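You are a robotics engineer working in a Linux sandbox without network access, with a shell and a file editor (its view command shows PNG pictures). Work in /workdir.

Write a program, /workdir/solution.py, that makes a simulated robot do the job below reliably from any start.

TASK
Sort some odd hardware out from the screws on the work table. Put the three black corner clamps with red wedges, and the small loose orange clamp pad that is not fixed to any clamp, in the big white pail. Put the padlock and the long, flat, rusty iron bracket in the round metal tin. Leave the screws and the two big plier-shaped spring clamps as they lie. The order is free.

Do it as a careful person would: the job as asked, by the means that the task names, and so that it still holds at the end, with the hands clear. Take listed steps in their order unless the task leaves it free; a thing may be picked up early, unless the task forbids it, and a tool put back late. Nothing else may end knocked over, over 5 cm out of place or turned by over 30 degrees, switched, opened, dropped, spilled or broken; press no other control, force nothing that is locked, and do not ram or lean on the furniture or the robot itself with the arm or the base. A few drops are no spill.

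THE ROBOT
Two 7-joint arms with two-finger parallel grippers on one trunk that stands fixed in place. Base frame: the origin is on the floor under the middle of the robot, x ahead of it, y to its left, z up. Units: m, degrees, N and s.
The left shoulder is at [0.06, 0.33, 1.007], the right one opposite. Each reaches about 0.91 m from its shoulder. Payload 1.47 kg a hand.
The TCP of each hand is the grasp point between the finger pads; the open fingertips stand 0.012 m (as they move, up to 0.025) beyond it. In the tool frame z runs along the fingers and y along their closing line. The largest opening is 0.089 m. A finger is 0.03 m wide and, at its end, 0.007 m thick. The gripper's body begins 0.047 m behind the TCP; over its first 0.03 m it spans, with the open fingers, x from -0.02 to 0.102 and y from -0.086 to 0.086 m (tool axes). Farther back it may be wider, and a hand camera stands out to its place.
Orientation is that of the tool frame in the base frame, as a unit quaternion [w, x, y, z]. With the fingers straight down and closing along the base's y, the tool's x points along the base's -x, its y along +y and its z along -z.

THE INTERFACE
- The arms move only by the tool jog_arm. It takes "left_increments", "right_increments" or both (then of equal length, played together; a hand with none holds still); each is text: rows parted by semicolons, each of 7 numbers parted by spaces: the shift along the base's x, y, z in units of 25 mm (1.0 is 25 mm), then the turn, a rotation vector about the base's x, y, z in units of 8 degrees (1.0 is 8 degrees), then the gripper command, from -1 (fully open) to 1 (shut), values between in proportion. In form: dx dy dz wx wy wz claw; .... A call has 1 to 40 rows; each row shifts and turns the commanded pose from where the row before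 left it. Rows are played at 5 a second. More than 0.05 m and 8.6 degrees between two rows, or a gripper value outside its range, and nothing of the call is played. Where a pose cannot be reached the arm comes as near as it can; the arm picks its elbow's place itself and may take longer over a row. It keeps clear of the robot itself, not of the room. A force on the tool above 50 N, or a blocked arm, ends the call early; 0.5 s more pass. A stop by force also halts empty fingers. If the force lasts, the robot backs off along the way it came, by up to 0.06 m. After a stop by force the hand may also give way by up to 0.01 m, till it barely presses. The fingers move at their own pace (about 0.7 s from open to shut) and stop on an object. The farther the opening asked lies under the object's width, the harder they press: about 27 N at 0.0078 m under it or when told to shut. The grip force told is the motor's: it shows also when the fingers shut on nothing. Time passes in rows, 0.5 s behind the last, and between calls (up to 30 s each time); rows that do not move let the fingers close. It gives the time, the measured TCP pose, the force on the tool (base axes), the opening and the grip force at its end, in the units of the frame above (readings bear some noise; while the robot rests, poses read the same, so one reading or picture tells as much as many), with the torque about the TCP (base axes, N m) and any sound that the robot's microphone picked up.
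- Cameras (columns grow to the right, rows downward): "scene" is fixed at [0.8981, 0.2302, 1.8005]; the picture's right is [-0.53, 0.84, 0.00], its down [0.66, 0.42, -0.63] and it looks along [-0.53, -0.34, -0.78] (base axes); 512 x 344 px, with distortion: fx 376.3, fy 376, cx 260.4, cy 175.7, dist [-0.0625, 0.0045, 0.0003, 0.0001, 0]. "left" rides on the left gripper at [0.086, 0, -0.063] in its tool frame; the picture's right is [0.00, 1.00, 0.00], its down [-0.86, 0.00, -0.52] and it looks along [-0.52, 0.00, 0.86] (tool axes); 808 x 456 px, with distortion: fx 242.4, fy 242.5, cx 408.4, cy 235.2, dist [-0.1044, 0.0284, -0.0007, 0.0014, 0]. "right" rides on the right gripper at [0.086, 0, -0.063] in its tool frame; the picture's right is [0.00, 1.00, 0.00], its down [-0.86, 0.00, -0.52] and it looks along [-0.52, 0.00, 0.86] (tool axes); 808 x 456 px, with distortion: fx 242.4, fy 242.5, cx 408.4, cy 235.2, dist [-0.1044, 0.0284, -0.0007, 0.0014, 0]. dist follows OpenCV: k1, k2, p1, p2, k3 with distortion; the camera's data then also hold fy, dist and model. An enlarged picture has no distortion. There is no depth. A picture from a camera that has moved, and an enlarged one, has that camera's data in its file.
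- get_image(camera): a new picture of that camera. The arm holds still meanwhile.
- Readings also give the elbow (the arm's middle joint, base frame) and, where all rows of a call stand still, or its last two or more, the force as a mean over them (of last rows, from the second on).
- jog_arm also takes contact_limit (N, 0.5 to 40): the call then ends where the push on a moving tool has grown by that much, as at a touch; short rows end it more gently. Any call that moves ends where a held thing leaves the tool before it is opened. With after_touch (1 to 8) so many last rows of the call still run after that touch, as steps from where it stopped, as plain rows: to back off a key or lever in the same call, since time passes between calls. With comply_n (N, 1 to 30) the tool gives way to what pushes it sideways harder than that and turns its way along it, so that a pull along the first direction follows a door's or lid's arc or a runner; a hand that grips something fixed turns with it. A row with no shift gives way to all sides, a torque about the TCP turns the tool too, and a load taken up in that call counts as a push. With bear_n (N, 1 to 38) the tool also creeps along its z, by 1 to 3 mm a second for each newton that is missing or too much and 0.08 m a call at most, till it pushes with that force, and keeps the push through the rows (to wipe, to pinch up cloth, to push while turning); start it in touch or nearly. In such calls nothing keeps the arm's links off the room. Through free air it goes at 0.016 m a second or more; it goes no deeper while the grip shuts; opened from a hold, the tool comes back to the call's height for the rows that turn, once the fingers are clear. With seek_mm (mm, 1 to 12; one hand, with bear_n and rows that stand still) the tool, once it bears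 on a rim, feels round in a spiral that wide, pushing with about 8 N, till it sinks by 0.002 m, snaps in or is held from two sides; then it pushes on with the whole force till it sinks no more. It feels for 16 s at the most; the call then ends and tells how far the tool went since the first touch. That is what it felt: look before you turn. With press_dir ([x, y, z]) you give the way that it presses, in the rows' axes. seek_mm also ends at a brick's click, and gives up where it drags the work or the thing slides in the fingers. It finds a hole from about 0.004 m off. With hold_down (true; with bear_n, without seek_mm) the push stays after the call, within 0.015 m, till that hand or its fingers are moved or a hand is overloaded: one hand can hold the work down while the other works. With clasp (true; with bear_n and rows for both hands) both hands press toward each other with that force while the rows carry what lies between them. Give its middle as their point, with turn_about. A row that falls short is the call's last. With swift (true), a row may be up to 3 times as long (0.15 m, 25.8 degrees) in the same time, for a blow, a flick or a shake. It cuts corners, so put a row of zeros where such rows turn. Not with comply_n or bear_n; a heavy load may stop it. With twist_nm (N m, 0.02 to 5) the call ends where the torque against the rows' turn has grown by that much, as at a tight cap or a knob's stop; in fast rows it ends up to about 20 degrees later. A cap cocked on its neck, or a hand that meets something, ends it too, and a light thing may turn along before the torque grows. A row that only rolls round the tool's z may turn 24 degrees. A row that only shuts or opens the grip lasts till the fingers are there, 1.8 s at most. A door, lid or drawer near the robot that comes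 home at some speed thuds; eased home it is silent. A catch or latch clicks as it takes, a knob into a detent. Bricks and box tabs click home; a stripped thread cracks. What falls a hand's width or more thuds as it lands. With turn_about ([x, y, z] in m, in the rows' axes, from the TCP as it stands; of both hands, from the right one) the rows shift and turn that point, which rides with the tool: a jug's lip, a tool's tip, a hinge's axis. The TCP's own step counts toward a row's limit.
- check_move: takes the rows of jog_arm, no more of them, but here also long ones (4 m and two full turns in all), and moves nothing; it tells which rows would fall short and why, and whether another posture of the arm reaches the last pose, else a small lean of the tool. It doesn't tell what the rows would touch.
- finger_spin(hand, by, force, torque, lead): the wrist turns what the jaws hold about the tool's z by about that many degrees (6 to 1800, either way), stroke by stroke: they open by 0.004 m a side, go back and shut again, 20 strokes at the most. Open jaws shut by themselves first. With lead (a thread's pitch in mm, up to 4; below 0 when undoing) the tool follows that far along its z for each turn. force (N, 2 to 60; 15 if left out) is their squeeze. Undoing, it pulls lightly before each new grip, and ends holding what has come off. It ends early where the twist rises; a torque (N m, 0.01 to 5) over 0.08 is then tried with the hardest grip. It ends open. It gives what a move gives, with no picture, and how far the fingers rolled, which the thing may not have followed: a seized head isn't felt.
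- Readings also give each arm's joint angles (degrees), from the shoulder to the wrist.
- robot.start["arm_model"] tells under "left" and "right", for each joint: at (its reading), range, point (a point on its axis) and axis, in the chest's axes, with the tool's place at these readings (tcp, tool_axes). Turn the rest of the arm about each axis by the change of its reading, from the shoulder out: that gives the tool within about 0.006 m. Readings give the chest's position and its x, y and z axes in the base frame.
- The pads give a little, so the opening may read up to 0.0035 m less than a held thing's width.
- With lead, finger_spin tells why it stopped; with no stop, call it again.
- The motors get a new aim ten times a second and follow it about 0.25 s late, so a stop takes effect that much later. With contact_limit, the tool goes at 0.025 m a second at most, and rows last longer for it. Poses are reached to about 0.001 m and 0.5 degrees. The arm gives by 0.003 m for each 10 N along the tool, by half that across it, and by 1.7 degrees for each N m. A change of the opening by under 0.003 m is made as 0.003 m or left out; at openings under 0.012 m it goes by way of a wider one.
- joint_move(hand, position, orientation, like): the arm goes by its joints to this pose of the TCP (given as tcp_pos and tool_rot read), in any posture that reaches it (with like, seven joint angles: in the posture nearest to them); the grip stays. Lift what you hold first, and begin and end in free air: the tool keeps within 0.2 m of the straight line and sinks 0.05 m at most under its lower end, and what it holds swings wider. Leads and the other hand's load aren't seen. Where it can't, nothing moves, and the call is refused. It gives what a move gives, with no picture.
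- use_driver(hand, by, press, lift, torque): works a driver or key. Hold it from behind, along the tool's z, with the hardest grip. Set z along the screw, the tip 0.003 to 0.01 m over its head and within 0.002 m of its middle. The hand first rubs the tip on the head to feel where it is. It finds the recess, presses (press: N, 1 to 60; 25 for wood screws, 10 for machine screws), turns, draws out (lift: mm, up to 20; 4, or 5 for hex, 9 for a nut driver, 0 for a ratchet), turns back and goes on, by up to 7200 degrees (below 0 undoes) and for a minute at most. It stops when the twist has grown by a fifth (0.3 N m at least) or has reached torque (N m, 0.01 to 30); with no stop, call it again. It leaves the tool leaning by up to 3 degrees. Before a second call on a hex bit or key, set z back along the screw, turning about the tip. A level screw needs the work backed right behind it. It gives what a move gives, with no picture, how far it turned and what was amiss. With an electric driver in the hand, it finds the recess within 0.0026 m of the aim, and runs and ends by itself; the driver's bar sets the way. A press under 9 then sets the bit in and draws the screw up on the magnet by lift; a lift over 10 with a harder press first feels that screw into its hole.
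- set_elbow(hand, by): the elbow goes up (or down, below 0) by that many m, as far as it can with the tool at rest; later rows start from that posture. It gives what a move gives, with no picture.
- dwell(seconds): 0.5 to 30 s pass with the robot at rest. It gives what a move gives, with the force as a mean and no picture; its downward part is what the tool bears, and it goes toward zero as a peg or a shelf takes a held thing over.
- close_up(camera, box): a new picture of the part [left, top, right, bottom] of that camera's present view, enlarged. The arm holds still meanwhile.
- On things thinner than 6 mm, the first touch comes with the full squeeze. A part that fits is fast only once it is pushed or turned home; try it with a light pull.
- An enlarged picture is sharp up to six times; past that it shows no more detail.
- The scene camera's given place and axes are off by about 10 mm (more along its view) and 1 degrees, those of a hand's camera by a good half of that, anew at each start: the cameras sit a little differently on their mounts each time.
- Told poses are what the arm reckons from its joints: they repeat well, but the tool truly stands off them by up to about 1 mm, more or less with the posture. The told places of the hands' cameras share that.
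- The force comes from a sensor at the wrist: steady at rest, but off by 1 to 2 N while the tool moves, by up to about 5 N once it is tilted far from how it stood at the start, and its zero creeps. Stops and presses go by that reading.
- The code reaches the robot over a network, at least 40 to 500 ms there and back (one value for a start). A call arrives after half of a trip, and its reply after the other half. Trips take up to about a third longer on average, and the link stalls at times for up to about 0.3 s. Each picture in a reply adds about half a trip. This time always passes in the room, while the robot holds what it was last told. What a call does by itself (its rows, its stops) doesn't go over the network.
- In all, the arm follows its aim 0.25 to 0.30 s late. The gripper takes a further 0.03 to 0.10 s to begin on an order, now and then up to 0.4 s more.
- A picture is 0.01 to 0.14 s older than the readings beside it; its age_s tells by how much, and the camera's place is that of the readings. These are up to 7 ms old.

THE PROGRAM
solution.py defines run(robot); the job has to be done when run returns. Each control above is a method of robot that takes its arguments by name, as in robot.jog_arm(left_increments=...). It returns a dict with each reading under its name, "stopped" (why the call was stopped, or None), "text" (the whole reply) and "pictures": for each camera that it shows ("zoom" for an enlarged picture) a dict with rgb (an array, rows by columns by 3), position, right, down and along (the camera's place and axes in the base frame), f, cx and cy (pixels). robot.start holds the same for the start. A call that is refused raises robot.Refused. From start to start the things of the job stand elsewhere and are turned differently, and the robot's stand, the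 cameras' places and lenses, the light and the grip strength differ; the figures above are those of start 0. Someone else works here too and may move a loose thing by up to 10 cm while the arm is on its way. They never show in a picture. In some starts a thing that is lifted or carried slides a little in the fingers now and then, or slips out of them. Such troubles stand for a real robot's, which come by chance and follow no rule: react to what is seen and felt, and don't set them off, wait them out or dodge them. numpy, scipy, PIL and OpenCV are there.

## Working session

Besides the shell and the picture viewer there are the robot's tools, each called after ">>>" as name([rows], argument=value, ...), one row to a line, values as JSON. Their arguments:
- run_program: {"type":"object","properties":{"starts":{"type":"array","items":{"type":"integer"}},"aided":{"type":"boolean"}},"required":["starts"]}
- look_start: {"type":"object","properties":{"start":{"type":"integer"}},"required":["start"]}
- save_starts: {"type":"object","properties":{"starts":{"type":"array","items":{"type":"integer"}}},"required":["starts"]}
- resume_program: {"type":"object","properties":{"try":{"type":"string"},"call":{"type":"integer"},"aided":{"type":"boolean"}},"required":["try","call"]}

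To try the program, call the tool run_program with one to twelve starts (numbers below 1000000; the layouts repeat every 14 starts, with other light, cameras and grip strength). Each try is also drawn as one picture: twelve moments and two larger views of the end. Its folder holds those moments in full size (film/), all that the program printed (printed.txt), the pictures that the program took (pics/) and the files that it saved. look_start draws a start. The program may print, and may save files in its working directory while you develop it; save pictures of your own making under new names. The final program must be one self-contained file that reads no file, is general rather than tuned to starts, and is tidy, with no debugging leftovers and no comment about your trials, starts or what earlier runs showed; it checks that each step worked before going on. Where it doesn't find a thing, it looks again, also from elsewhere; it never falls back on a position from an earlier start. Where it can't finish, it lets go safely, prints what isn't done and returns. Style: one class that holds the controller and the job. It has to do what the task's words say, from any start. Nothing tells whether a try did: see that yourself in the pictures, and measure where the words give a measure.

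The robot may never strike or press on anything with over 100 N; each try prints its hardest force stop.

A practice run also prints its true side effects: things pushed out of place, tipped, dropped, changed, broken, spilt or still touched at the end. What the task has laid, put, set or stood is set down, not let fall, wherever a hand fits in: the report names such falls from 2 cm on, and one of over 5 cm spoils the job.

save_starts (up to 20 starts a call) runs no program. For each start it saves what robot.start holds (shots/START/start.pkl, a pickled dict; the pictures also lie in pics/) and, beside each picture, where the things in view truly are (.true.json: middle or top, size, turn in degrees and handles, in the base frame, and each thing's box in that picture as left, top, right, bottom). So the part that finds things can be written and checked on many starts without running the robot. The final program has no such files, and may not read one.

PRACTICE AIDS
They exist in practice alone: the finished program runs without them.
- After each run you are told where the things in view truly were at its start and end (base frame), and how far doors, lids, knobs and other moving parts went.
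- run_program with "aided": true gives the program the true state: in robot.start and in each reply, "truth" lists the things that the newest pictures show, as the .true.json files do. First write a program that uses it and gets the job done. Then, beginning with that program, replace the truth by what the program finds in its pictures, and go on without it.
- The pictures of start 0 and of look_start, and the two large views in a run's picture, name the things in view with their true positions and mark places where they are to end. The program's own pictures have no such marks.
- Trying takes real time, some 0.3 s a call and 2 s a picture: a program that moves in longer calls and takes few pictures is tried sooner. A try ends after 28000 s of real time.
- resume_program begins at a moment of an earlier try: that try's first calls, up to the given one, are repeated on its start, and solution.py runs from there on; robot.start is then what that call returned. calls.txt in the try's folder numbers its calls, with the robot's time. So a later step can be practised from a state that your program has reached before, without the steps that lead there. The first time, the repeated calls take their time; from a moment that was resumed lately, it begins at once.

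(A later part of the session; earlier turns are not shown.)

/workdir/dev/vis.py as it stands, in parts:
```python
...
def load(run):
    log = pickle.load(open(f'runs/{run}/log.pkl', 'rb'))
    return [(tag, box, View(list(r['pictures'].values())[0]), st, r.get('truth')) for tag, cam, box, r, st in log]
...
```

```bash
cd /workdir && ls -la . dev runs shots | head -100 && cat dev/vis.py
```

```text
.:
total 40
drwxr-xr-x  7 agent agent  4096 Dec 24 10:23 .
drwxr-xr-x 22 root  root   4096 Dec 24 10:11 ..
drwxr-xr-x  2 agent agent  4096 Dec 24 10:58 dev
drwxr-xr-x  2 agent agent  4096 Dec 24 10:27 pics
drwxr-xr-x 10 agent agent  4096 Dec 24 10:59 runs
drwxr-xr-x 22 agent agent  4096 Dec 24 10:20 shots
-rw-r--r--  1 agent agent 10660 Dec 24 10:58 solution.py
drwxr-xr-x  3 agent agent  4096 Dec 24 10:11 start0

dev:
total 64
drwxr-xr-x 2 agent agent  4096 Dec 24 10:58 .
drwxr-xr-x 7 agent agent  4096 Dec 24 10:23 ..
-rw-r--r-- 1 agent agent  3506 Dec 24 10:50 ahead.py
-rw-r--r-- 1 agent agent 10660 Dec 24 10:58 aided.py
-rw-r--r-- 1 agent agent  2466 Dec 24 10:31 base.py
-rw-r--r-- 1 agent agent  1285 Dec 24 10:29 hand.py
-rw-r--r-- 1 agent agent   176 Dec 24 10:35 m0.npy
-rw-r--r-- 1 agent agent   550 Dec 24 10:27 mont.py
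-rw-r--r-- 1 agent agent   228 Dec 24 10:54 pr.sh
-rw-r--r-- 1 agent agent   861 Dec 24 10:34 t1.py
-rw-r--r-- 1 agent agent  1591 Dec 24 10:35 t2.py
-rw-r--r-- 1 agent agent  1491 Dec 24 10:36 t3.py
-rw-r--r-- 1 agent agent   429 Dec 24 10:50 t4.py
-rw-r--r-- 1 agent agent  3865 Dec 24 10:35 vis.py

runs:
total 40
drwxr-xr-x 10 agent agent 4096 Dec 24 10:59 .
drwxr-xr-x  7 agent agent 4096 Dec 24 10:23 ..
drwxr-xr-x  4 agent agent 4096 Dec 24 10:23 002_start0
drwxr-xr-x  4 agent agent 4096 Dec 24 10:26 003_start0
drwxr-xr-x  4 agent agent 4096 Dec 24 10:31 004_start0
drwxr-xr-x  4 agent agent 4096 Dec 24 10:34 005_start0
drwxr-xr-x  4 agent agent 4096 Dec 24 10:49 006_start0
drwxr-xr-x  4 agent agent 4096 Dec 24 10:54 007_start0
drwxr-xr-x  4 agent agent 4096 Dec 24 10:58 008_start0
drwxr-xr-x  4 agent agent 4096 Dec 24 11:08 009_start0

shots:
total 88
drwxr-xr-x 22 agent agent 4096 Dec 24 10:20 .
drwxr-xr-x  7 agent agent 4096 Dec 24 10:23 ..
drwxr-xr-x  3 agent agent 4096 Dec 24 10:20 0
drwxr-xr-x  3 agent agent 4096 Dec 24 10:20 1
drwxr-xr-x  3 agent agent 4096 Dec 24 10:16 10
drwxr-xr-x  3 agent agent 4096 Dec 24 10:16 11
drwxr-xr-x  3 agent agent 4096 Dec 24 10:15 12
drwxr-xr-x  3 agent agent 4096 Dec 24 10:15 13
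drwxr-xr-x  3 agent agent 4096 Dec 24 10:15 14
drwxr-xr-x  3 agent agent 4096 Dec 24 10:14 15
drwxr-xr-x  3 agent agent 4096 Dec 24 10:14 16
drwxr-xr-x  3 agent agent 4096 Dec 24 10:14 17
drwxr-xr-x  3 agent agent 4096 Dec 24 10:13 18
drwxr-xr-x  3 agent agent 4096 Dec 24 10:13 19
drwxr-xr-x  3 agent agent 4096 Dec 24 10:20 2
drwxr-xr-x  3 agent agent 4096 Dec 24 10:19 3
drwxr-xr-x  3 agent agent 4096 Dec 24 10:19 4
drwxr-xr-x  3 agent agent 4096 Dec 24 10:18 5
drwxr-xr-x  3 agent agent 4096 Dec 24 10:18 6
drwxr-xr-x  3 agent agent 4096 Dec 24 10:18 7
drwxr-xr-x  3 agent agent 4096 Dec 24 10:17 8
drwxr-xr-x  3 agent agent 4096 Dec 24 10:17 9
import pickle, time, numpy as np, cv2
from scipy.optimize import least_squares
from scipy.spatial.transform import Rotation as Rot
class View:
    def __init__(s, c):
        s.rgb = c['rgb']; s.pos0 = np.array(c['position'], float)
        s.axes0 = Rot.from_matrix(np.array([c['right'], c['down'], c['along']]).T).as_matrix()
        s.f, s.fy, s.cx, s.cy = c['f'], c.get('fy', c['f']), c['cx'], c['cy']
        s.dist = np.array(c.get('dist', np.zeros(5)), float)
        s.fix(np.zeros(6))
    def fix(s, m):
        s.pos = s.pos0 + s.axes0 @ m[:3]; s.axes = s.axes0 @ Rot.from_rotvec(m[3:6]).as_matrix(); return s
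    def project(s, P):
        q = (np.asarray(P) - s.pos) @ s.axes
        d = np.maximum(q[..., 2], 1e-3); x, y = q[..., 0] / d, q[..., 1] / d
        if s.dist.any():
            k1, k2, p1, p2, _ = s.dist; r2 = x * x + y * y; k = 1 + k1 * r2 + k2 * r2 * r2
            x, y = x * k + 2 * p1 * x * y + p2 * (r2 + 2 * x * x), y * k + p1 * (r2 + 2 * y * y) + 2 * p2 * x * y
        return np.stack([s.cx + s.f * x, s.cy + s.fy * y], -1)
    def ortho(s, x0, y0, nx, ny, res, z, img=None):
        X, Y = np.meshgrid(x0 + res * np.arange(nx), y0 + res * np.arange(ny), indexing='ij')
        uv = s.project(np.stack([X, Y, z + 0 * X], -1)).astype('f4')
        return cv2.remap(s.rgb if img is None else img, uv[..., 0], uv[..., 1], cv2.INTER_LINEAR)
def load(run):
    log = pickle.load(open(f'runs/{run}/log.pkl', 'rb'))
    return [(tag, box, View(list(r['pictures'].values())[0]), st, r.get('truth')) for tag, cam, box, r, st in log]
def calibrate(views, z=0.8, verbose=False):
    x0, y0, res, nx, ny = 0.35, -0.45, 0.001, 550, 750
    sift = cv2.SIFT_create(3000, contrastThreshold=0.02); feats = []
    for v in views:
        v.fix(np.zeros(6))
        g = cv2.cvtColor(v.ortho(x0, y0, nx, ny, res, z), cv2.COLOR_RGB2GRAY)
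        m = np.full(v.rgb.shape[:2], 255, 'u1')
        m = cv2.erode(v.ortho(x0, y0, nx, ny, res, z, m), np.ones((9, 9)))
        k = sift.detect(g, m)
        k = list({(round(a.pt[0], 1), round(a.pt[1], 1)): a for a in k if a.size < 12}.values())
        for a in k: a.angle = 0
        k, d = sift.compute(g, k)
        P = np.array([[x0 + a.pt[1] * res, y0 + a.pt[0] * res, z] for a in k])
        ray = (P - v.pos) @ v.axes
        feats.append((P, ray / np.linalg.norm(ray, axis=1)[:, None], d))
    I, J, A, B = [], [], [], []
    bf = cv2.BFMatcher()
    for i in range(len(views)):
        for j in range(i):
            if np.linalg.norm(views[i].pos - views[j].pos) < 0.03: continue
            for a, b in bf.knnMatch(feats[i][2], feats[j][2], 2):
                if a.distance < 0.7 * b.distance and np.linalg.norm(feats[i][0][a.queryIdx] - feats[j][0][a.trainIdx]) < 0.05:
                    I.append(i); J.append(j); A.append(feats[i][1][a.queryIdx]); B.append(feats[j][1][a.trainIdx])
    I, J, A, B = map(np.array, (I, J, A, B))
    calibrate.data = I, J, A, B
    def rays(m):
        for v in views: v.fix(m)
        pos = np.array([v.pos for v in views]); ax = np.array([v.axes for v in views])
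        return pos[I], np.einsum('nij,nj->ni', ax[I], A), pos[J], np.einsum('nij,nj->ni', ax[J], B)
    def res_(m):
        p, a, q, b = rays(m); n = np.cross(a, b)
        return np.r_[((q - p) * n).sum(1) / np.linalg.norm(n, axis=1) * 1000, m[:3] / 0.006, m[3:] / 0.01]
    m = np.zeros(6)
    for fs in (5, 1, 0.4):
        m = least_squares(res_, m, loss='cauchy', f_scale=fs, x_scale=0.01).x
    r = res_(m)[:-6]; p, a, q, b = rays(m); n = np.cross(a, b)
    t = (np.cross(q - p, b) * n).sum(1) / (n * n).sum(1); X = p + a * t[:, None]
    ok = abs(r) < 0.7
    if verbose:
        h, e = np.histogram(X[ok, 2], np.arange(0.785, 0.84, 0.001))
        print(len(r), ok.sum(), np.median(abs(r)), np.round(m[:3] * 1000, 2), np.round(np.degrees(m[3:]), 2), h, e[h.argmax()])
    return m, X[ok]
```

```bash
cd /workdir && cat dev/aided.py && cat dev/pr.sh
```

```text
import pickle, time
import numpy as np
from scipy.spatial.transform import Rotation as Rot
DOWN = Rot.from_quat([0, 1, 0, 0]); SH = np.array([0.06, -0.33, 1.007]); T = 0.8; CAM = np.array([0.086, 0, -0.063])
def rot_of(q): return Rot.from_quat([q[1], q[2], q[3], q[0]])
def rot(yaw, lean=(0, 0)):
    return Rot.from_rotvec([lean[1], -lean[0], 0], degrees=True) * Rot.from_euler('z', yaw, degrees=True) * DOWN
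def tip(w): return 0.012 - 0.042 + np.sqrt(0.055 ** 2 - (0.0355 - (0.089 - w) / 2) ** 2)
def az(p): return np.degrees(np.arctan2(p[1] - SH[1], p[0] - SH[0]))
def u(a): return np.array([np.cos(np.radians(a)), np.sin(np.radians(a)), 0])
def reach(p, R):
    z = R.apply([0, 0, 1]); w = np.array(p) - 0.247 * z - SH
    along = w @ z; return np.hypot(along, np.linalg.norm(w - along * z) - 0.076)
def lean(p, base=(0, 0)):
    for a in np.arange(0, 50, 1.):
        t = base + a * u(az(p))[:2]
        if reach(p, rot(0, t)) < 0.635: return t
    return t
class B:
    def __init__(s, robot):
        s.r = robot; s.st = robot.start; s.claw = -1; s.log = []; s.yaw = 0; s.tilt = np.zeros(2); s.truth = robot.start['truth']; s.known = {}
    def pose(s, h='right'): return np.array(s.st[h + '_tcp_pos']), rot_of(s.st[h + '_tool_rot'])
    def go(s, p, yaw=None, tilt=None, w=None, step=0.035, say='', **kw):
        p0, R0 = s.pose(); p = np.array(p, float)
        yaw = s.yaw if yaw is None else yaw; tilt = lean(p) if tilt is None else np.array(tilt, float)
        if w is not None: s.claw = float(np.clip(1 - 2 * w / 0.089, -1, 1))
        n = int(max(1, np.ceil(np.linalg.norm(p - p0) / step), np.ceil((abs(yaw - s.yaw) + np.linalg.norm(tilt - s.tilt)) / 7.5)))
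        rows = []
        for k in range(1, n + 1):
            R = rot(s.yaw + (yaw - s.yaw) * k / n, s.tilt + (tilt - s.tilt) * k / n)
            rows.append(' '.join('%.5f' % v for v in [*((p - p0) / n / .025), *(np.degrees((R * R0.inv()).as_rotvec()) / 8), s.claw])); R0 = R
        for i in range(0, n, 40):
            s.st = s.r.jog_arm(right_increments=';'.join(rows[i:i + 40]), **kw)
            if s.st['stopped']: break
        p1, R1 = s.pose(); z = R1.apply([0, 0, 1])
        s.tilt = np.degrees(np.arccos(min(1, -z[2]))) * z[:2] / max(1e-9, np.hypot(*z[:2]))
        y = (DOWN * rot(0, s.tilt).inv() * R1 * DOWN.inv()).as_rotvec(degrees=True)[2]; ref = s.yaw + (yaw - s.yaw) * (0.5 if s.st['stopped'] else 1)
        s.yaw = ref + (y - ref + 180) % 360 - 180
        bad = s.st['stopped'] or np.linalg.norm(p1 - p) > 0.003 or 'heard' in s.st
        if say or bad: print(f"{s.st['t']:.1f} {say}", np.round(p, 4), round(yaw), np.round(tilt), 'err', np.round((p1 - p) * 1000, 1), round(np.degrees((R1 * R.inv()).magnitude()), 1), s.st['stopped'] or '', s.st['right_ft_force'], s.st['right_width'], np.round(s.st['right_joint angles']).astype(int), s.st.get('heard', ''))
        return s.st['stopped']
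    def grip(s, w): return s.go(s.pose()[0], tilt=s.tilt, w=w, say='grip')
    def snap(s, box=None, tag='', cam='right'):
        r = s.r.get_image(camera=cam) if box is None else s.r.close_up(camera=cam, box=box)
        s.log.append((tag, cam, box, r, dict(s.st, pictures=None))); s.truth = r['truth']
        return r
    def zoom_at(s, P, size, tag=''):
        c = s.r.start['pictures']['right']
        p0, R0 = np.array(s.r.start['right_tcp_pos']), rot_of(s.r.start['right_tool_rot'])
        p, R = s.pose(); dR = R * R0.inv()
        pos = p + dR.apply(np.array(c['position']) - p0); Rc = dR.apply(np.array([c['right'], c['down'], c['along']]))
        q = Rc @ (np.array(P) - pos); x, y = q[:2] / q[2]; r2 = x * x + y * y; k = 1 + c['dist'][0] * r2 + c['dist'][1] * r2 * r2
        a, v = c['cx'] + c['f'] * x * k, c['cy'] + c['f'] * y * k; h = size / 2 / q[2] * c['f']
        return s.snap([int(max(0, a - h)), int(max(0, v - h)), int(min(808, a + h)), int(min(456, v + h))], tag)
    def cam_go(s, c, rel, say=''):
        c = np.array(c, float); yaw = az(c) + rel; base = -15 * u(yaw)[:2]; p = c - rot(yaw, base).apply(CAM)
        t = lean(p, base); p = c - rot(yaw, t).apply(CAM); s.go(p, yaw, lean(p, t), say=say)
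    def find(s, name): return [t for t in s.truth if t['name'] == name]
    def yaw_for(s, p, a, avoid):
        opts = [y for y in a + 180 * np.arange(-4, 4) if -160 < -180 + az(p) - y < 170]
        def room(y): return min(np.linalg.norm((np.array(p) - 0.09 * u(y) - q)[:2]) - r for q, r in avoid)
        return max(opts, key=room)
    def up(s):
        q = s.pose()[0]
        if q[2] < 1.085: s.go([q[0], q[1], 1.09])
        s.claw = -1
    def inspect(s, c, tag, n=3):
        s.up(); c = np.array([c[0], c[1], 1.18]); a = az(c)
        for d in [0.10 * u(a + 120), 0.10 * u(a - 120), np.zeros(3)][-n:]:
            s.cam_go(c + d, a - az(c + d) - 180); s.zoom_at([c[0], c[1], 0.81], 0.2, tag)
def run(robot):
    b = B(robot)
    p = b.pose('left')[0]; d = (np.array([0.25, 0.48, 1.30]) - p) / 14 / .025
    robot.jog_arm(left_increments=';'.join(['%.4f %.4f %.4f 0 0 0.8 -1' % tuple(d)] * 14))
    pail = np.array(b.find('white pail')[0]['centre']); tin = np.array(b.find('sorting tin')[0]['centre'])
    avoid = [(pail, 0.075), (pail + [0.296, -0.34, 0], 0.035)]
    first = {n: [np.array(t['centre']) for t in b.find(n)] for n in ('orange clamp pad', 'padlock', 'rusty iron bracket', 'corner clamp')}
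    for c, rel in [((0.48, -0.15, 1.27), -50), ((0.60, -0.08, 1.22), -115), ((0.52, 0.04, 1.28), -180), ((0.58, -0.27, 1.28), -180), ((0.66, -0.15, 1.20), -245), ((0.55, -0.22, 1.22), -310)]:
        b.cam_go(c, rel, 'survey'); b.snap([170, 0, 646, 268], 'survey')
    jobs = [(n, c, k) for n, l in first.items() for k, c in enumerate(sorted(l, key=lambda c: c[0]))]
    for name, c, k in jobs:
      for attempt in range(3):
        print('=====', name, attempt)
        b.inspect(c, name)
        l = [t for t in b.find(name) if np.linalg.norm((t['centre'] - pail)[:2]) > 0.07]
        if name == 'corner clamp' and attempt: l = [t for t in l if all(np.linalg.norm(t['centre'] - o[1]) > 0.01 for o in jobs if o[0] == name and o[2] > k)]
        if not l:
            b.cam_go((0.55, -0.12, 1.28), -180); b.snap([170, 0, 646, 268], 'search')
            l = [t for t in b.find(name) if np.linalg.norm((t['centre'] - pail)[:2]) > 0.07]
            if name == 'corner clamp': l = [t for t in l if all(np.linalg.norm(t['centre'] - o[1]) > 0.01 for o in jobs if o[0] == name and o[2] > k)]
            if not l: print('NOT SEEN'); break
        t = min(l, key=lambda t: np.linalg.norm(t['centre'] - c))
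        if np.linalg.norm(t['centre'] - c) > 0.004:
            print('ELSEWHERE', t, np.round(t['centre'] - c, 3)); b.inspect(t['centre'], name)
        c = np.array(t['centre']); a = t['yaw']
        if name == 'orange clamp pad': g, w0, w1, h = c, 0.012, 0.028, 0.002
        if name == 'padlock': g, w0, w1, h, a = c - 0.008 * u(a + 90), 0.037, 0.052, 0.005, a + 90
        if name == 'rusty iron bracket': g, w0, w1, h, a = c - 0.0545 * u(a) - 0.007 * u(a + 90), 0.002, 0.012, 0.004, a + 90
        if name == 'corner clamp' and k == 0: g, w0, w1, h = c + 0.012 * u(a), 0.052, 0.062, 0.018
        if name == 'corner clamp' and k == 1: g, w0, w1, h, a = c, 0.076, 0.087, 0.012, a + 90
        if name == 'corner clamp' and k == 2: g, w0, w1, h = c - 0.013 * u(a), 0.024, 0.034, 0.006
        g = np.array([g[0], g[1], T + h + tip(w0)])
        yaw = b.yaw_for(g, a, avoid); tl = lean(g); z = rot(yaw, tl).apply([0, 0, 1])
        b.go([g[0], g[1], 1.09] - 0.03 * u(az(g)), yaw, w=w1)
        b.go(g - 0.06 * z, yaw); b.snap(tag='pre')
        t2 = min(b.find(name) or [t], key=lambda t: np.linalg.norm(t['centre'] - c))
        if np.linalg.norm(t2['centre'] - c) > 0.003: print('MOVED', t2); continue
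        if b.go(g, yaw, tl, contact_limit=4, step=0.005, say='down'): b.go(g - 0.06 * z, yaw); continue
        b.grip(0); g = b.pose()[0]; w0 = b.st['right_width']
        def rel(tag):
            b.snap(tag=tag); p, R = b.pose()
            l = b.find(name)
            if l:
                t = min(l, key=lambda t: np.linalg.norm(t['centre'] - p))
                print(tag, np.round(R.inv().apply(t['centre'] - p) * 1000), round((t['yaw'] - b.yaw + 180) % 360 - 180), t['tilt'], b.st['right_width'])
        def held(): return b.st['right_width'] > 0.001
        if b.go(g + [0, 0, 0.075] - 0.01 * u(az(g)), yaw, step=0.015) or not held(): print('LOST lifting'); continue
        rel('lifted')
        if name in ('orange clamp pad', 'corner clamp'):
            st = np.array([pail[0] + 0.03, pail[1] - 0.17, 0.90]); y2 = -250. if yaw < -150 else -20.
            if b.go(st, y2, step=0.025) or not held(): print('LOST low'); continue
            if b.go([st[0], st[1], 1.07], step=0.025) or not held(): print('LOST rising'); continue
            q = pail + (g - c) * [1, 1, 0] * 0
            if b.go([q[0], q[1], 1.07], step=0.025) or not held(): print('LOST high'); continue
            rel('overpail')
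            b.go([q[0], q[1], 0.98], contact_limit=4, step=0.005)
            b.grip(w0 + 0.010); b.go([q[0], q[1], 1.06])
        elif name == 'padlock':
            q = np.array([tin[0], tin[1], 0.91]) - 0.004 * u(a)
            if b.go(q, step=0.025) or not held(): print('LOST low'); continue
            rel('overtin')
            b.go([q[0], q[1], 0.838], contact_limit=3, step=0.003, say='in')
            b.grip(w0 + 0.006); b.go(q)
        else:
            e = -u(t['yaw']); low = c - 0.0555 * e; low[2] = T
            side = min((az(tin) + 90, az(tin) - 90), key=lambda d: abs(-180 + az(tin) - (yaw + (d - t['yaw'] - 180 + 180) % 360 - 180)))
            turn = (side - t['yaw']) % 360 - 180; y2 = yaw + turn; e = u(side); tl2 = 40 * e[:2]
            R = rot(y2, tl2) * rot(yaw, tl).inv()
            q = np.array([tin[0], tin[1], T + 0.004]) - 0.026 * e + R.apply(g - low)
            if b.go([tin[0] + 0.03, tin[1], 0.93], yaw, step=0.025) or not held(): print('LOST low'); continue
            if b.go(q + [0, 0, 0.08], y2, (0, 0), step=0.025) or b.go(q + [0, 0, 0.07], y2, tl2, say='tilted') or not held(): print('LOST turning'); continue
            rel('overtin')
            b.go(q - [0, 0, 0.004], y2, tl2, contact_limit=2, step=0.002, say='in')
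            rel('intin')
            b.grip(w0 + 0.010); b.go(b.pose()[0] - 0.03 * rot(y2, tl2).apply([0, 0, 1]), y2, tl2); b.go(b.pose()[0] + [0, 0, 0.08], y2)
        break
    b.inspect(tin, 'endtin', 1); print([t for t in b.truth if t['name'] in ('padlock', 'rusty iron bracket')]); b.inspect(pail, 'endpail', 1)
    b.cam_go((0.55, -0.12, 1.28), -180); b.snap([170, 0, 646, 268], 'end')
    pickle.dump(b.log, open('log.pkl', 'wb'))
sed -e 's/; the commanded pose now.*as the tool got//' -e 's/the force on the tool changed by as much as was asked/TOUCH/' -e "s/'size': \[[^]]*\], //g" -e "s/'name': //g" runs/$1/printed.txt | grep -v '^t:' | cut -c1-${2:-170}
```

```bash
cd /workdir && bash dev/pr.sh 009_start0 190; python3 -c "
import pickle
s=pickle.load(open('shots/0/start.pkl','rb'))
print(s.keys()); 
import pprint; pprint.pprint(s['arm_model']['right'])
print(s['text'][:1500])
"
```

```text
6.7 survey [ 0.5435 -0.1791  1.1895] -27 [-10.   8.] err [-0.  -0.4 -0.1] 0.2  [-0.2, -1.1, 0.1] 0.0887 [  31   26  -35   48   25  119 -145] 
10.0 survey [ 0.5998 -0.1468  1.1369] -90 [ 0. 15.] err [-0.2  0.3 -0.7] 0.2  [-0.5, -0.5, 0.6] 0.0887 [ 44  23 -45  67  31  95 -85] 
13.0 survey [ 0.468  -0.0018  1.1969] -141 [12.  9.] err [0.  0.2 0. ] 0.3  [0.2, 0.5, 0.1] 0.0887 [ 76   0 -38  83   0  81   0] 
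15.7 survey [ 0.5137 -0.2777  1.1969] -173 [15.  2.] err [-0.1  0.5 -0.5] 0.5  [0.2, 0.9, -0.1] 0.0887 [ 68 -21 -47  96 -19  84  14] 
18.9 survey [ 0.6156 -0.1002  1.1169] -228 [ 10. -11.] err [ 0.1 -0.2  0.4] 0.3  [0.3, 0.9, 0.2] 0.0887 [ 57  31 -48  61   9  90  64] 
22.2 survey [ 0.5844 -0.1592  1.1395] -297 [ -3. -12.] err [ 0.4  0.3 -1.1] 0.2  [0.6, 0.0, -0.3] 0.0887 [ 50  38 -58  47  21 112 122] 
===== orange clamp pad 0
40.8 down [ 0.45   -0.335   0.8269] -272 [0. 0.] err [-0.3  0.5 -0.2] 0.2  [0.6, -0.3, 0.0] 0.0275 [ 88 -38 -89 141 -50  53 128] 
41.9 grip [ 0.4497 -0.3345  0.8267] -272 [-0.  0.] err [0.  0.  0.1] 0.0  [0.4, 0.1, 0.3] 0.012 [ 88 -38 -88 141 -50  53 128] 
lifted [ 1. -1. 20.] 180 1 0.012
51.3  [0.482 0.14  1.07 ] -250 [1. 1.] err [ 15.5 -87.2   0.3] 0.7  [0.1, 0.3, -0.3] 0.012 [176 -49 -93  68 -50 101 137] 
overpail [ 2. -2. 18.] -180 1 0.012
52.9  [0.482 0.14  0.98 ] -250 [0. 0.] err [ 16.5 -86.4  87.1] 0.5  [0.0, -0.1, 0.0] 0.012 [176 -49 -94  69 -50 101 137] 
54.0 grip [0.4985 0.0536 1.0671] -250 [0. 0.] err [-0.1  0.   0.1] 0.5  [0.0, -0.3, 0.0] 0.022 [176 -49 -94  69 -50 101 138] thud
55.0  [0.482 0.14  1.06 ] -251 [0. 0.] err [ 16.8 -85.3   7.2] 0.5  [-0.1, -0.3, -0.1] 0.022 [176 -49 -94  68 -50 101 138] 
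===== padlock 0
56.0  [0.4988 0.0547 1.09  ] -251 [0. 0.] err [ -0.9   0.4 -21.6] 0.9  [-0.4, -0.2, -0.3] 0.022 [175 -49 -93  69 -51 101 138] 
74.0 down [ 0.6894 -0.3316  0.8292] -305 [0. 0.] err [ 1.3 -0.   0.5] 0.1  [-0.2, -0.4, -0.1] 0.052 [135 -74 -98  79 -73  86 158] 
75.1 grip [ 0.6907 -0.3316  0.8297] -305 [-0. -0.] err [-0.2  0.1  0. ] 0.3  [0.1, 0.0, 0.1] 0.038 [135 -74 -98  79 -73  86 157] 
lifted [-7. -2. 21.] -90 0 0.038
overtin [-8. -1. 22.] -89 0 0.038
86.8 in [ 0.4647 -0.1733  0.838 ] -305 [0. 0.] err [ 0.5 -0.2 -0.7] 0.3  [0.0, 0.0, -1.0] 0.038 [ 128  -18 -106  134  -25   44  165] 
87.9 grip [ 0.4652 -0.1735  0.8373] -305 [ 0. -0.] err [ 0.2 -0.1  0.2] 0.1  [0.0, 0.0, 0.1] 0.0445 [ 128  -18 -106  134  -25   44  165] 
===== rusty iron bracket 0
111.0 down [ 0.5649 -0.0108  0.8284] -258 [0. 0.] err [ 0.5 -0.9  0.9] 0.3  [0.0, -0.5, 0.0] 0.0115 [ 168  -50 -121   92  -47   65  137] 
112.2 grip [ 0.5654 -0.0117  0.8293] -258 [0. 0.] err [0.1 0.  0.1] 0.6  [0.1, -0.4, -0.2] 0.0 [ 169  -50 -121   92  -47   65  137] 
LOST lifting
===== rusty iron bracket 1
ELSEWHERE {'rusty iron bracket', 'centre': [0.484, -0.007, 0.806], 'yaw': -173.0, 'tilt': 0, 'foot_top_z': [0.8, 0.812]} [-0.029  0.022  0.   ]
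140.5 down [0.5372 0.0066 0.8284] -263 [0. 0.] err [-0.  -0.1  0.6] 0.5  [0.2, -0.3, -0.2] 0.012 [ 169  -48 -120   96  -47   63  146] 
141.6 grip [0.5372 0.0065 0.829 ] -263 [0. 0.] err [-0.1  0.1  0.2] 0.0  [0.2, -0.4, -0.1] 0.002 [ 169  -48 -120   96  -47   63  146] 
lifted [ 7. 53. 24.] 90 1 0.002
151.9 tilted [ 0.446  -0.1359  0.967 ] -159 [-15.  37.] err [-0.1  0.6 -0.3] 0.5  [-0.6, -2.3, 0.1] 0.002 [111 -79 -76 124 -40  73  32] 
overtin [ 7. 55. 23.] 90 40 0.002
158.9 in [ 0.446  -0.1359  0.893 ] -159 [-15.  37.] err [-0.   0.4 18.8] 0.5 stopped in row 30 (right hand): TOUCH [-1.0, -1.8, 0.4] 0.002 [110 -81 -82 127 -45  68  30] 
intin [ 7. 55. 21.] 91 38 0.002
160.5 grip [ 0.446  -0.1355  0.9118] -159 [-15.  37.] err [0. 0. 0.] 0.0  [-1.1, -2.1, 0.5] 0.012 [110 -81 -82 127 -45  68  30] 
===== corner clamp 0
177.7 down [ 0.615  -0.1946  0.8403] -182 [0. 0.] err [ 0.5 -0.9  0.1] 0.1  [-0.1, 0.0, -0.2] 0.062 [ 139  -62 -102   97  -62   76   51] 
179.4 grip [ 0.6155 -0.1955  0.8404] -182 [-0. -0.] err [0.  0.1 0.3] 0.0  [-0.2, 0.2, 0.0] 0.052 [ 138  -61 -102   97  -62   76   51] 
lifted [11.  1. 24.] 0 0 0.052
188.4  [0.482 0.14  1.07 ] -250 [1. 1.] err [ 16.1 -86.    0.4] 0.5  [-0.3, 0.0, -1.1] 0.052 [175 -52 -89  69 -54 103 139] 
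overpail [11. -1. 23.] 0 2 0.052
189.9  [0.482 0.14  0.98 ] -250 [0. 0.] err [ 17.4 -84.2  87.9] 1.1  [-0.2, -0.2, -1.0] 0.052 [175 -52 -89  69 -54 103 139] 
191.0 grip [0.4994 0.0558 1.0679] -250 [1. 1.] err [-0.1  0.   0. ] 0.0  [-0.3, 0.0, -0.4] 0.0615 [175 -52 -89  69 -54 103 139] thud
192.0  [0.482 0.14  1.06 ] -250 [0. 0.] err [ 16.8 -83.4   8.1] 1.1  [0.0, -0.3, 0.0] 0.0615 [176 -51 -91  69 -53 102 138] thud, thud
===== corner clamp 0
193.0  [0.4988 0.0566 1.09  ] -250 [0. 0.] err [  0.   0. -21.] 1.1  [-0.2, 0.1, 0.0] 0.0615 [176 -49 -93  69 -51 101 138] 
207.9 down [ 0.644  -0.138   0.8287] -162 [0. 0.] err [-0.3  0.3  0.1] 0.3  [-0.1, -0.3, 0.0] 0.0887 [150 -79 -91  84 -79  90  36] 
210.1 grip [ 0.6437 -0.1377  0.8288] -162 [-0.  0.] err [-0.1  0.8  3.6] 0.3  [-0.4, 0.3, 4.4] 0.076 [150 -79 -91  84 -79  90  36] 
212.0  [ 0.6341 -0.14    0.9074] -162 [0. 0.] err [-0.  -0.2 -3.7] 0.4  [-0.1, -0.3, -0.8] 0.076 [150 -74 -86  82 -74  97  35] 
lifted [-1.  2. 15.] -90 1 0.076
219.3  [0.482 0.14  1.07 ] -250 [1. 1.] err [ 16.7 -86.2   1.2] 0.4  [-0.6, -0.7, 0.1] 0.076 [175 -48 -95  69 -49 100 137] 
overpail [-1. -0. 15.] -91 1 0.076
220.8  [0.482 0.14  0.98 ] -250 [0. 0.] err [ 17.2 -84.2  88.2] 0.9  [-0.5, -0.3, -0.7] 0.076 [176 -48 -95  69 -49 100 137] 
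222.0 grip [0.4992 0.0558 1.0682] -250 [1. 1.] err [0.  0.  0.1] 0.1  [-0.6, -0.3, -0.1] 0.086 [176 -48 -95  69 -49 100 137] thud
222.9  [0.482 0.14  1.06 ] -250 [0. 0.] err [ 16.6 -83.2   8.1] 0.9  [-0.3, 0.3, -0.2] 0.086 [176 -49 -93  69 -51 101 138] 
===== corner clamp 0
223.9  [0.4986 0.0568 1.09  ] -250 [0. 0.] err [ -0.2  -0.3 -20.7] 0.9  [-0.4, -0.1, -0.1] 0.086 [176 -50 -91  68 -52 102 138] 
242.6 down [ 0.6875 -0.0977  0.8309] -60 [0. 0.] err [ 0.3 -0.1  0.9] 0.4  [0.0, -0.4, 0.1] 0.0335 [164 -82 -89  64 -84  94 -72] 
243.8 grip [ 0.6878 -0.0978  0.8318] -60 [-0. -0.] err [0.  0.  0.1] 0.5  [0.3, -0.2, 0.6] 0.0208 [164 -83 -88  65 -85  94 -71] 
lifted [-13.  -1.  15.] 1 0 0.0208
252.3  [0.482 0.14  1.07 ] -20 [1. 1.] err [ 16.  -86.5   0.4] 0.6  [-0.2, -0.2, -1.0] 0.0208 [175 -51 -90  68 -53 102 -92] 
overpail [-13.  -3.  15.] 1 1 0.0208
253.8  [0.482 0.14  0.98 ] -20 [0. 0.] err [ 15.8 -85.3  87.8] 0.8  [0.0, -0.3, -0.6] 0.0208 [175 -52 -89  68 -54 103 -90] 
255.0 grip [0.4978 0.0547 1.0678] -21 [0. 1.] err [ 1.   0.4 -0.1] 0.0  [0.0, 0.1, -0.3] 0.0307 [176 -52 -89  68 -54 103 -91] thud
256.0  [0.482 0.14  1.06 ] -21 [0. 0.] err [ 16.4 -84.4   7.7] 0.7  [0.1, 0.1, -0.5] 0.0307 [176 -50 -91  68 -52 102 -91] 
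256.9  [0.4984 0.0556 1.09  ] -21 [0. 0.] err [  0.1   0.3 -21.6] 0.7  [0.2, 0.0, -0.4] 0.0307 [176 -50 -91  68 -52 102 -91] 
[{'padlock', 'centre': [0.471, -0.168, 0.812], 'yaw': -35.0, 'tilt': 0, 'foot_top_z': [0.804, 0.821]}, {'rusty iron bracket', 'centre': [0.467, -0.165, 0.844], 'yaw': -52.0, 'tilt': 31, 'foo
dict_keys(['stopped', 'text', 't', 'left_tcp_pos', 'left_tool_rot', 'left_ft_force', 'left_torque', 'left_width', 'left_gripper_force', 'left_joint angles', 'left_elbow', 'right_tcp_pos', 'right_tool_rot', 'right_ft_force', 'right_torque', 'right_width', 'right_gripper_force', 'right_joint angles', 'right_elbow', 'chest position', 'chest axes', 'pictures', 'arm_model'])
{'at': [56.29, -27.86, -10.5, 80.25, -5.74, 127.03, -136.43],
 'axis': [[0.0, 0.0, 1.0],
          [-0.8319, 0.555, 0.0],
          [-0.2593, -0.3887, 0.8841],
          [-0.7286, 0.6797, 0.0851],
          [0.5809, 0.5472, 0.6026],
          [-0.6886, 0.7251, 0.0053],
          [-0.0033, 0.0042, -1.0]],
 'point': [[0.06, -0.33, 0.0],
           [0.06, -0.33, 0.0],
           [-0.016, -0.4439, 0.259],
           [0.0173, -0.4112, 0.2832],
           [0.1881, -0.2617, 0.5511],
           [0.1881, -0.2617, 0.5511],
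           [0.2429, -0.2089, 0.4541]],
 'range': [[-175.0, 175.0],
           [-116.0, 118.0],
           [-175.0, 175.0],
           [-3.0, 181.0],
           [-175.0, 175.0],
           [-95.0, 178.0],
           [-175.0, 175.0]],
 'slides': [False, False, False, False, False, False, False],
 'tcp': [0.2424, -0.2083, 0.3043],
 'tool_axes': [[-1.0, 0.0008, 0.0033],
               [0.0008, 1.0, 0.0042],
               [-0.0033, 0.0042, -1.0]]}
t: 0.0
left_tcp_pos: [0.3157, 0.055, 1.2773]
left_tool_rot: [0.0, 0.0, 1.0, 0.0]
left_ft_force: [0.0, 0.0, 0.0]
left_torque: [0.0, 0.0, 0.0]
left_width: 0.0887
left_gripper_force: 0.0
left_joint angles: [40.6, -5.1, 5.7, 68.9, 0.6, 116.2, -133.4]
left_elbow: [0.076, 0.3091, 1.3032]
right_tcp_pos: [0.2425, -0.2083, 1.3112]
right_tool_rot: [-0.002, 0.001, 1.0, 0.002]
right_ft_force: [0.0, 0.0, 0.0]
right_torque: [0.0, 0.0, 0.0]
right_width: 0.0887
right_gripper_force: 0.0
right_joint angles: [56.3, -27.9, -10.5, 80.2, -5.7, 127.0, -136.4]
right_elbow: [0.0171, -0.4109, 1.2899]
chest position: [0.0001, 0.0001, 1.0071]
chest axes: [[1.0, -0.0002, 0.0], [0.0002, 1.0, 0.0], [0.0, 0.0, 1.0]]
```

View /workdir/start0/pics/000_scene.png

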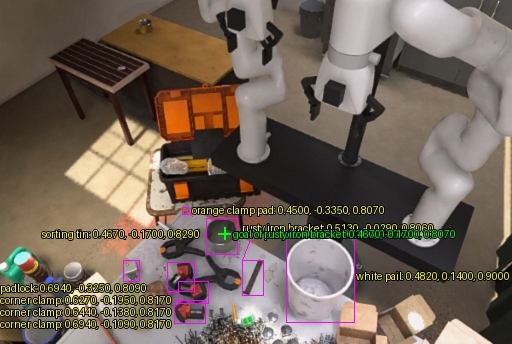

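```bash
cd /workdir && cat > dev/t5.py <<'E'
import sys; sys.path.insert(0,'dev')
from vis import *
L=load('009_start0')
for i,(tag,box,v,st,tr) in enumerate(L): print(i,tag,box,v.rgb.shape,round(v.f),np.round(v.pos,3))
ims=[v.rgb for tag,box,v,st,tr in L if tag=='survey']
cv2.imwrite('pics/sv.png',np.vstack([np.hstack(ims[i:i+2]) for i in (0,2,4)])[...,::-1])
E
python3 dev/t5.py
```

```text
0 survey [170, 0, 646, 268] (455, 808, 3) 375 [ 0.479 -0.151  1.268]
1 survey [170, 0, 646, 268] (455, 808, 3) 375 [ 0.6   -0.08   1.219]
2 survey [170, 0, 646, 268] (455, 808, 3) 375 [0.52  0.041 1.28 ]
3 survey [170, 0, 646, 268] (455, 808, 3) 375 [ 0.581 -0.271  1.279]
4 survey [170, 0, 646, 268] (455, 808, 3) 375 [ 0.661 -0.15   1.2  ]
5 survey [170, 0, 646, 268] (455, 808, 3) 375 [ 0.549 -0.221  1.218]
6 orange clamp pad [397, 59, 539, 201] (455, 808, 3) 711 [ 0.401 -0.247  1.18 ]
7 orange clamp pad [277, 59, 419, 201] (455, 808, 3) 708 [ 0.4   -0.422  1.18 ]
8 orange clamp pad [340, 96, 476, 232] (455, 808, 3) 778 [ 0.451 -0.334  1.18 ]
9 pre None (456, 808, 3) 242 [ 0.446 -0.421  0.949]
10 lifted None (456, 808, 3) 242 [ 0.437 -0.421  0.964]
11 overpail None (456, 808, 3) 242 [ 0.528 -0.03   1.132]
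12 padlock [397, 59, 539, 201] (455, 808, 3) 711 [ 0.645 -0.239  1.18 ]
13 padlock [278, 60, 419, 202] (455, 808, 3) 709 [ 0.646 -0.413  1.18 ]
14 padlock [337, 97, 474, 233] (455, 808, 3) 778 [ 0.694 -0.326  1.179]
15 pre None (456, 808, 3) 242 [ 0.641 -0.403  0.952]
16 lifted None (456, 808, 3) 242 [ 0.63  -0.403  0.967]
17 overtin None (456, 808, 3) 242 [ 0.417 -0.245  0.973]
18 rusty iron bracket [396, 60, 538, 202] (455, 808, 3) 713 [0.425 0.015 1.18 ]
19 rusty iron bracket [278, 58, 421, 200] (455, 808, 3) 708 [ 0.52 -0.13  1.18]
20 rusty iron bracket [340, 97, 476, 234] (455, 808, 3) 774 [ 0.514 -0.029  1.18 ]
21 pre None (456, 808, 3) 242 [ 0.584 -0.095  0.95 ]
22 rusty iron bracket [398, 60, 540, 202] (455, 808, 3) 712 [0.424 0.016 1.179]
23 rusty iron bracket [278, 60, 420, 202] (455, 808, 3) 709 [ 0.521 -0.13   1.179]
24 rusty iron bracket [339, 96, 476, 233] (455, 808, 3) 772 [ 0.514 -0.03   1.18 ]
25 rusty iron bracket [397, 58, 539, 201] (455, 808, 3) 706 [0.391 0.032 1.178]
26 rusty iron bracket [278, 59, 420, 201] (455, 808, 3) 708 [ 0.498 -0.107  1.179]
27 rusty iron bracket [339, 97, 476, 233] (455, 808, 3) 778 [ 0.485 -0.007  1.18 ]
28 pre None (456, 808, 3) 242 [ 0.549 -0.079  0.951]
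29 lifted None (456, 808, 3) 242 [ 0.54  -0.085  0.967]
30 overtin None (456, 808, 3) 242 [ 0.541 -0.142  1.016]
31 intin None (456, 808, 3) 242 [ 0.542 -0.142  0.959]
32 corner clamp [395, 58, 537, 200] (455, 808, 3) 711 [ 0.559 -0.123  1.179]
33 corner clamp [279, 60, 421, 202] (455, 808, 3) 709 [ 0.598 -0.291  1.18 ]
34 corner clamp [338, 96, 475, 233] (455, 808, 3) 772 [ 0.628 -0.195  1.18 ]
35 pre None (456, 808, 3) 242 [ 0.702 -0.198  0.962]
36 lifted None (456, 808, 3) 242 [ 0.692 -0.202  0.978]
37 overpail None (456, 808, 3) 242 [ 0.527 -0.029  1.132]
38 corner clamp [397, 58, 539, 201] (455, 808, 3) 706 [ 0.57  -0.072  1.18 ]
39 corner clamp [278, 59, 420, 201] (455, 808, 3) 708 [ 0.624 -0.237  1.18 ]
40 corner clamp [339, 97, 475, 234] (455, 808, 3) 773 [ 0.645 -0.139  1.179]
41 pre None (456, 808, 3) 242 [ 0.726 -0.111  0.951]
42 lifted None (456, 808, 3) 242 [ 0.717 -0.114  0.966]
43 overpail None (456, 808, 3) 242 [ 0.526 -0.028  1.133]
44 corner clamp [398, 58, 540, 201] (455, 808, 3) 706 [ 0.619 -0.044  1.18 ]
45 corner clamp [280, 61, 421, 202] (455, 808, 3) 715 [ 0.675 -0.208  1.18 ]
46 corner clamp [337, 96, 474, 233] (455, 808, 3) 772 [ 0.695 -0.111  1.179]
47 pre None (456, 808, 3) 242 [ 0.645 -0.024  0.954]
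48 lifted None (456, 808, 3) 242 [ 0.635 -0.026  0.969]
49 overpail None (456, 808, 3) 242 [0.417 0.082 1.132]
50 endtin [340, 96, 476, 232] (455, 808, 3) 778 [ 0.466 -0.17   1.18 ]
51 endpail [340, 97, 476, 233] (455, 808, 3) 779 [0.482 0.14  1.18 ]
52 end [170, 0, 646, 268] (455, 808, 3) 375 [ 0.551 -0.12   1.279]
```

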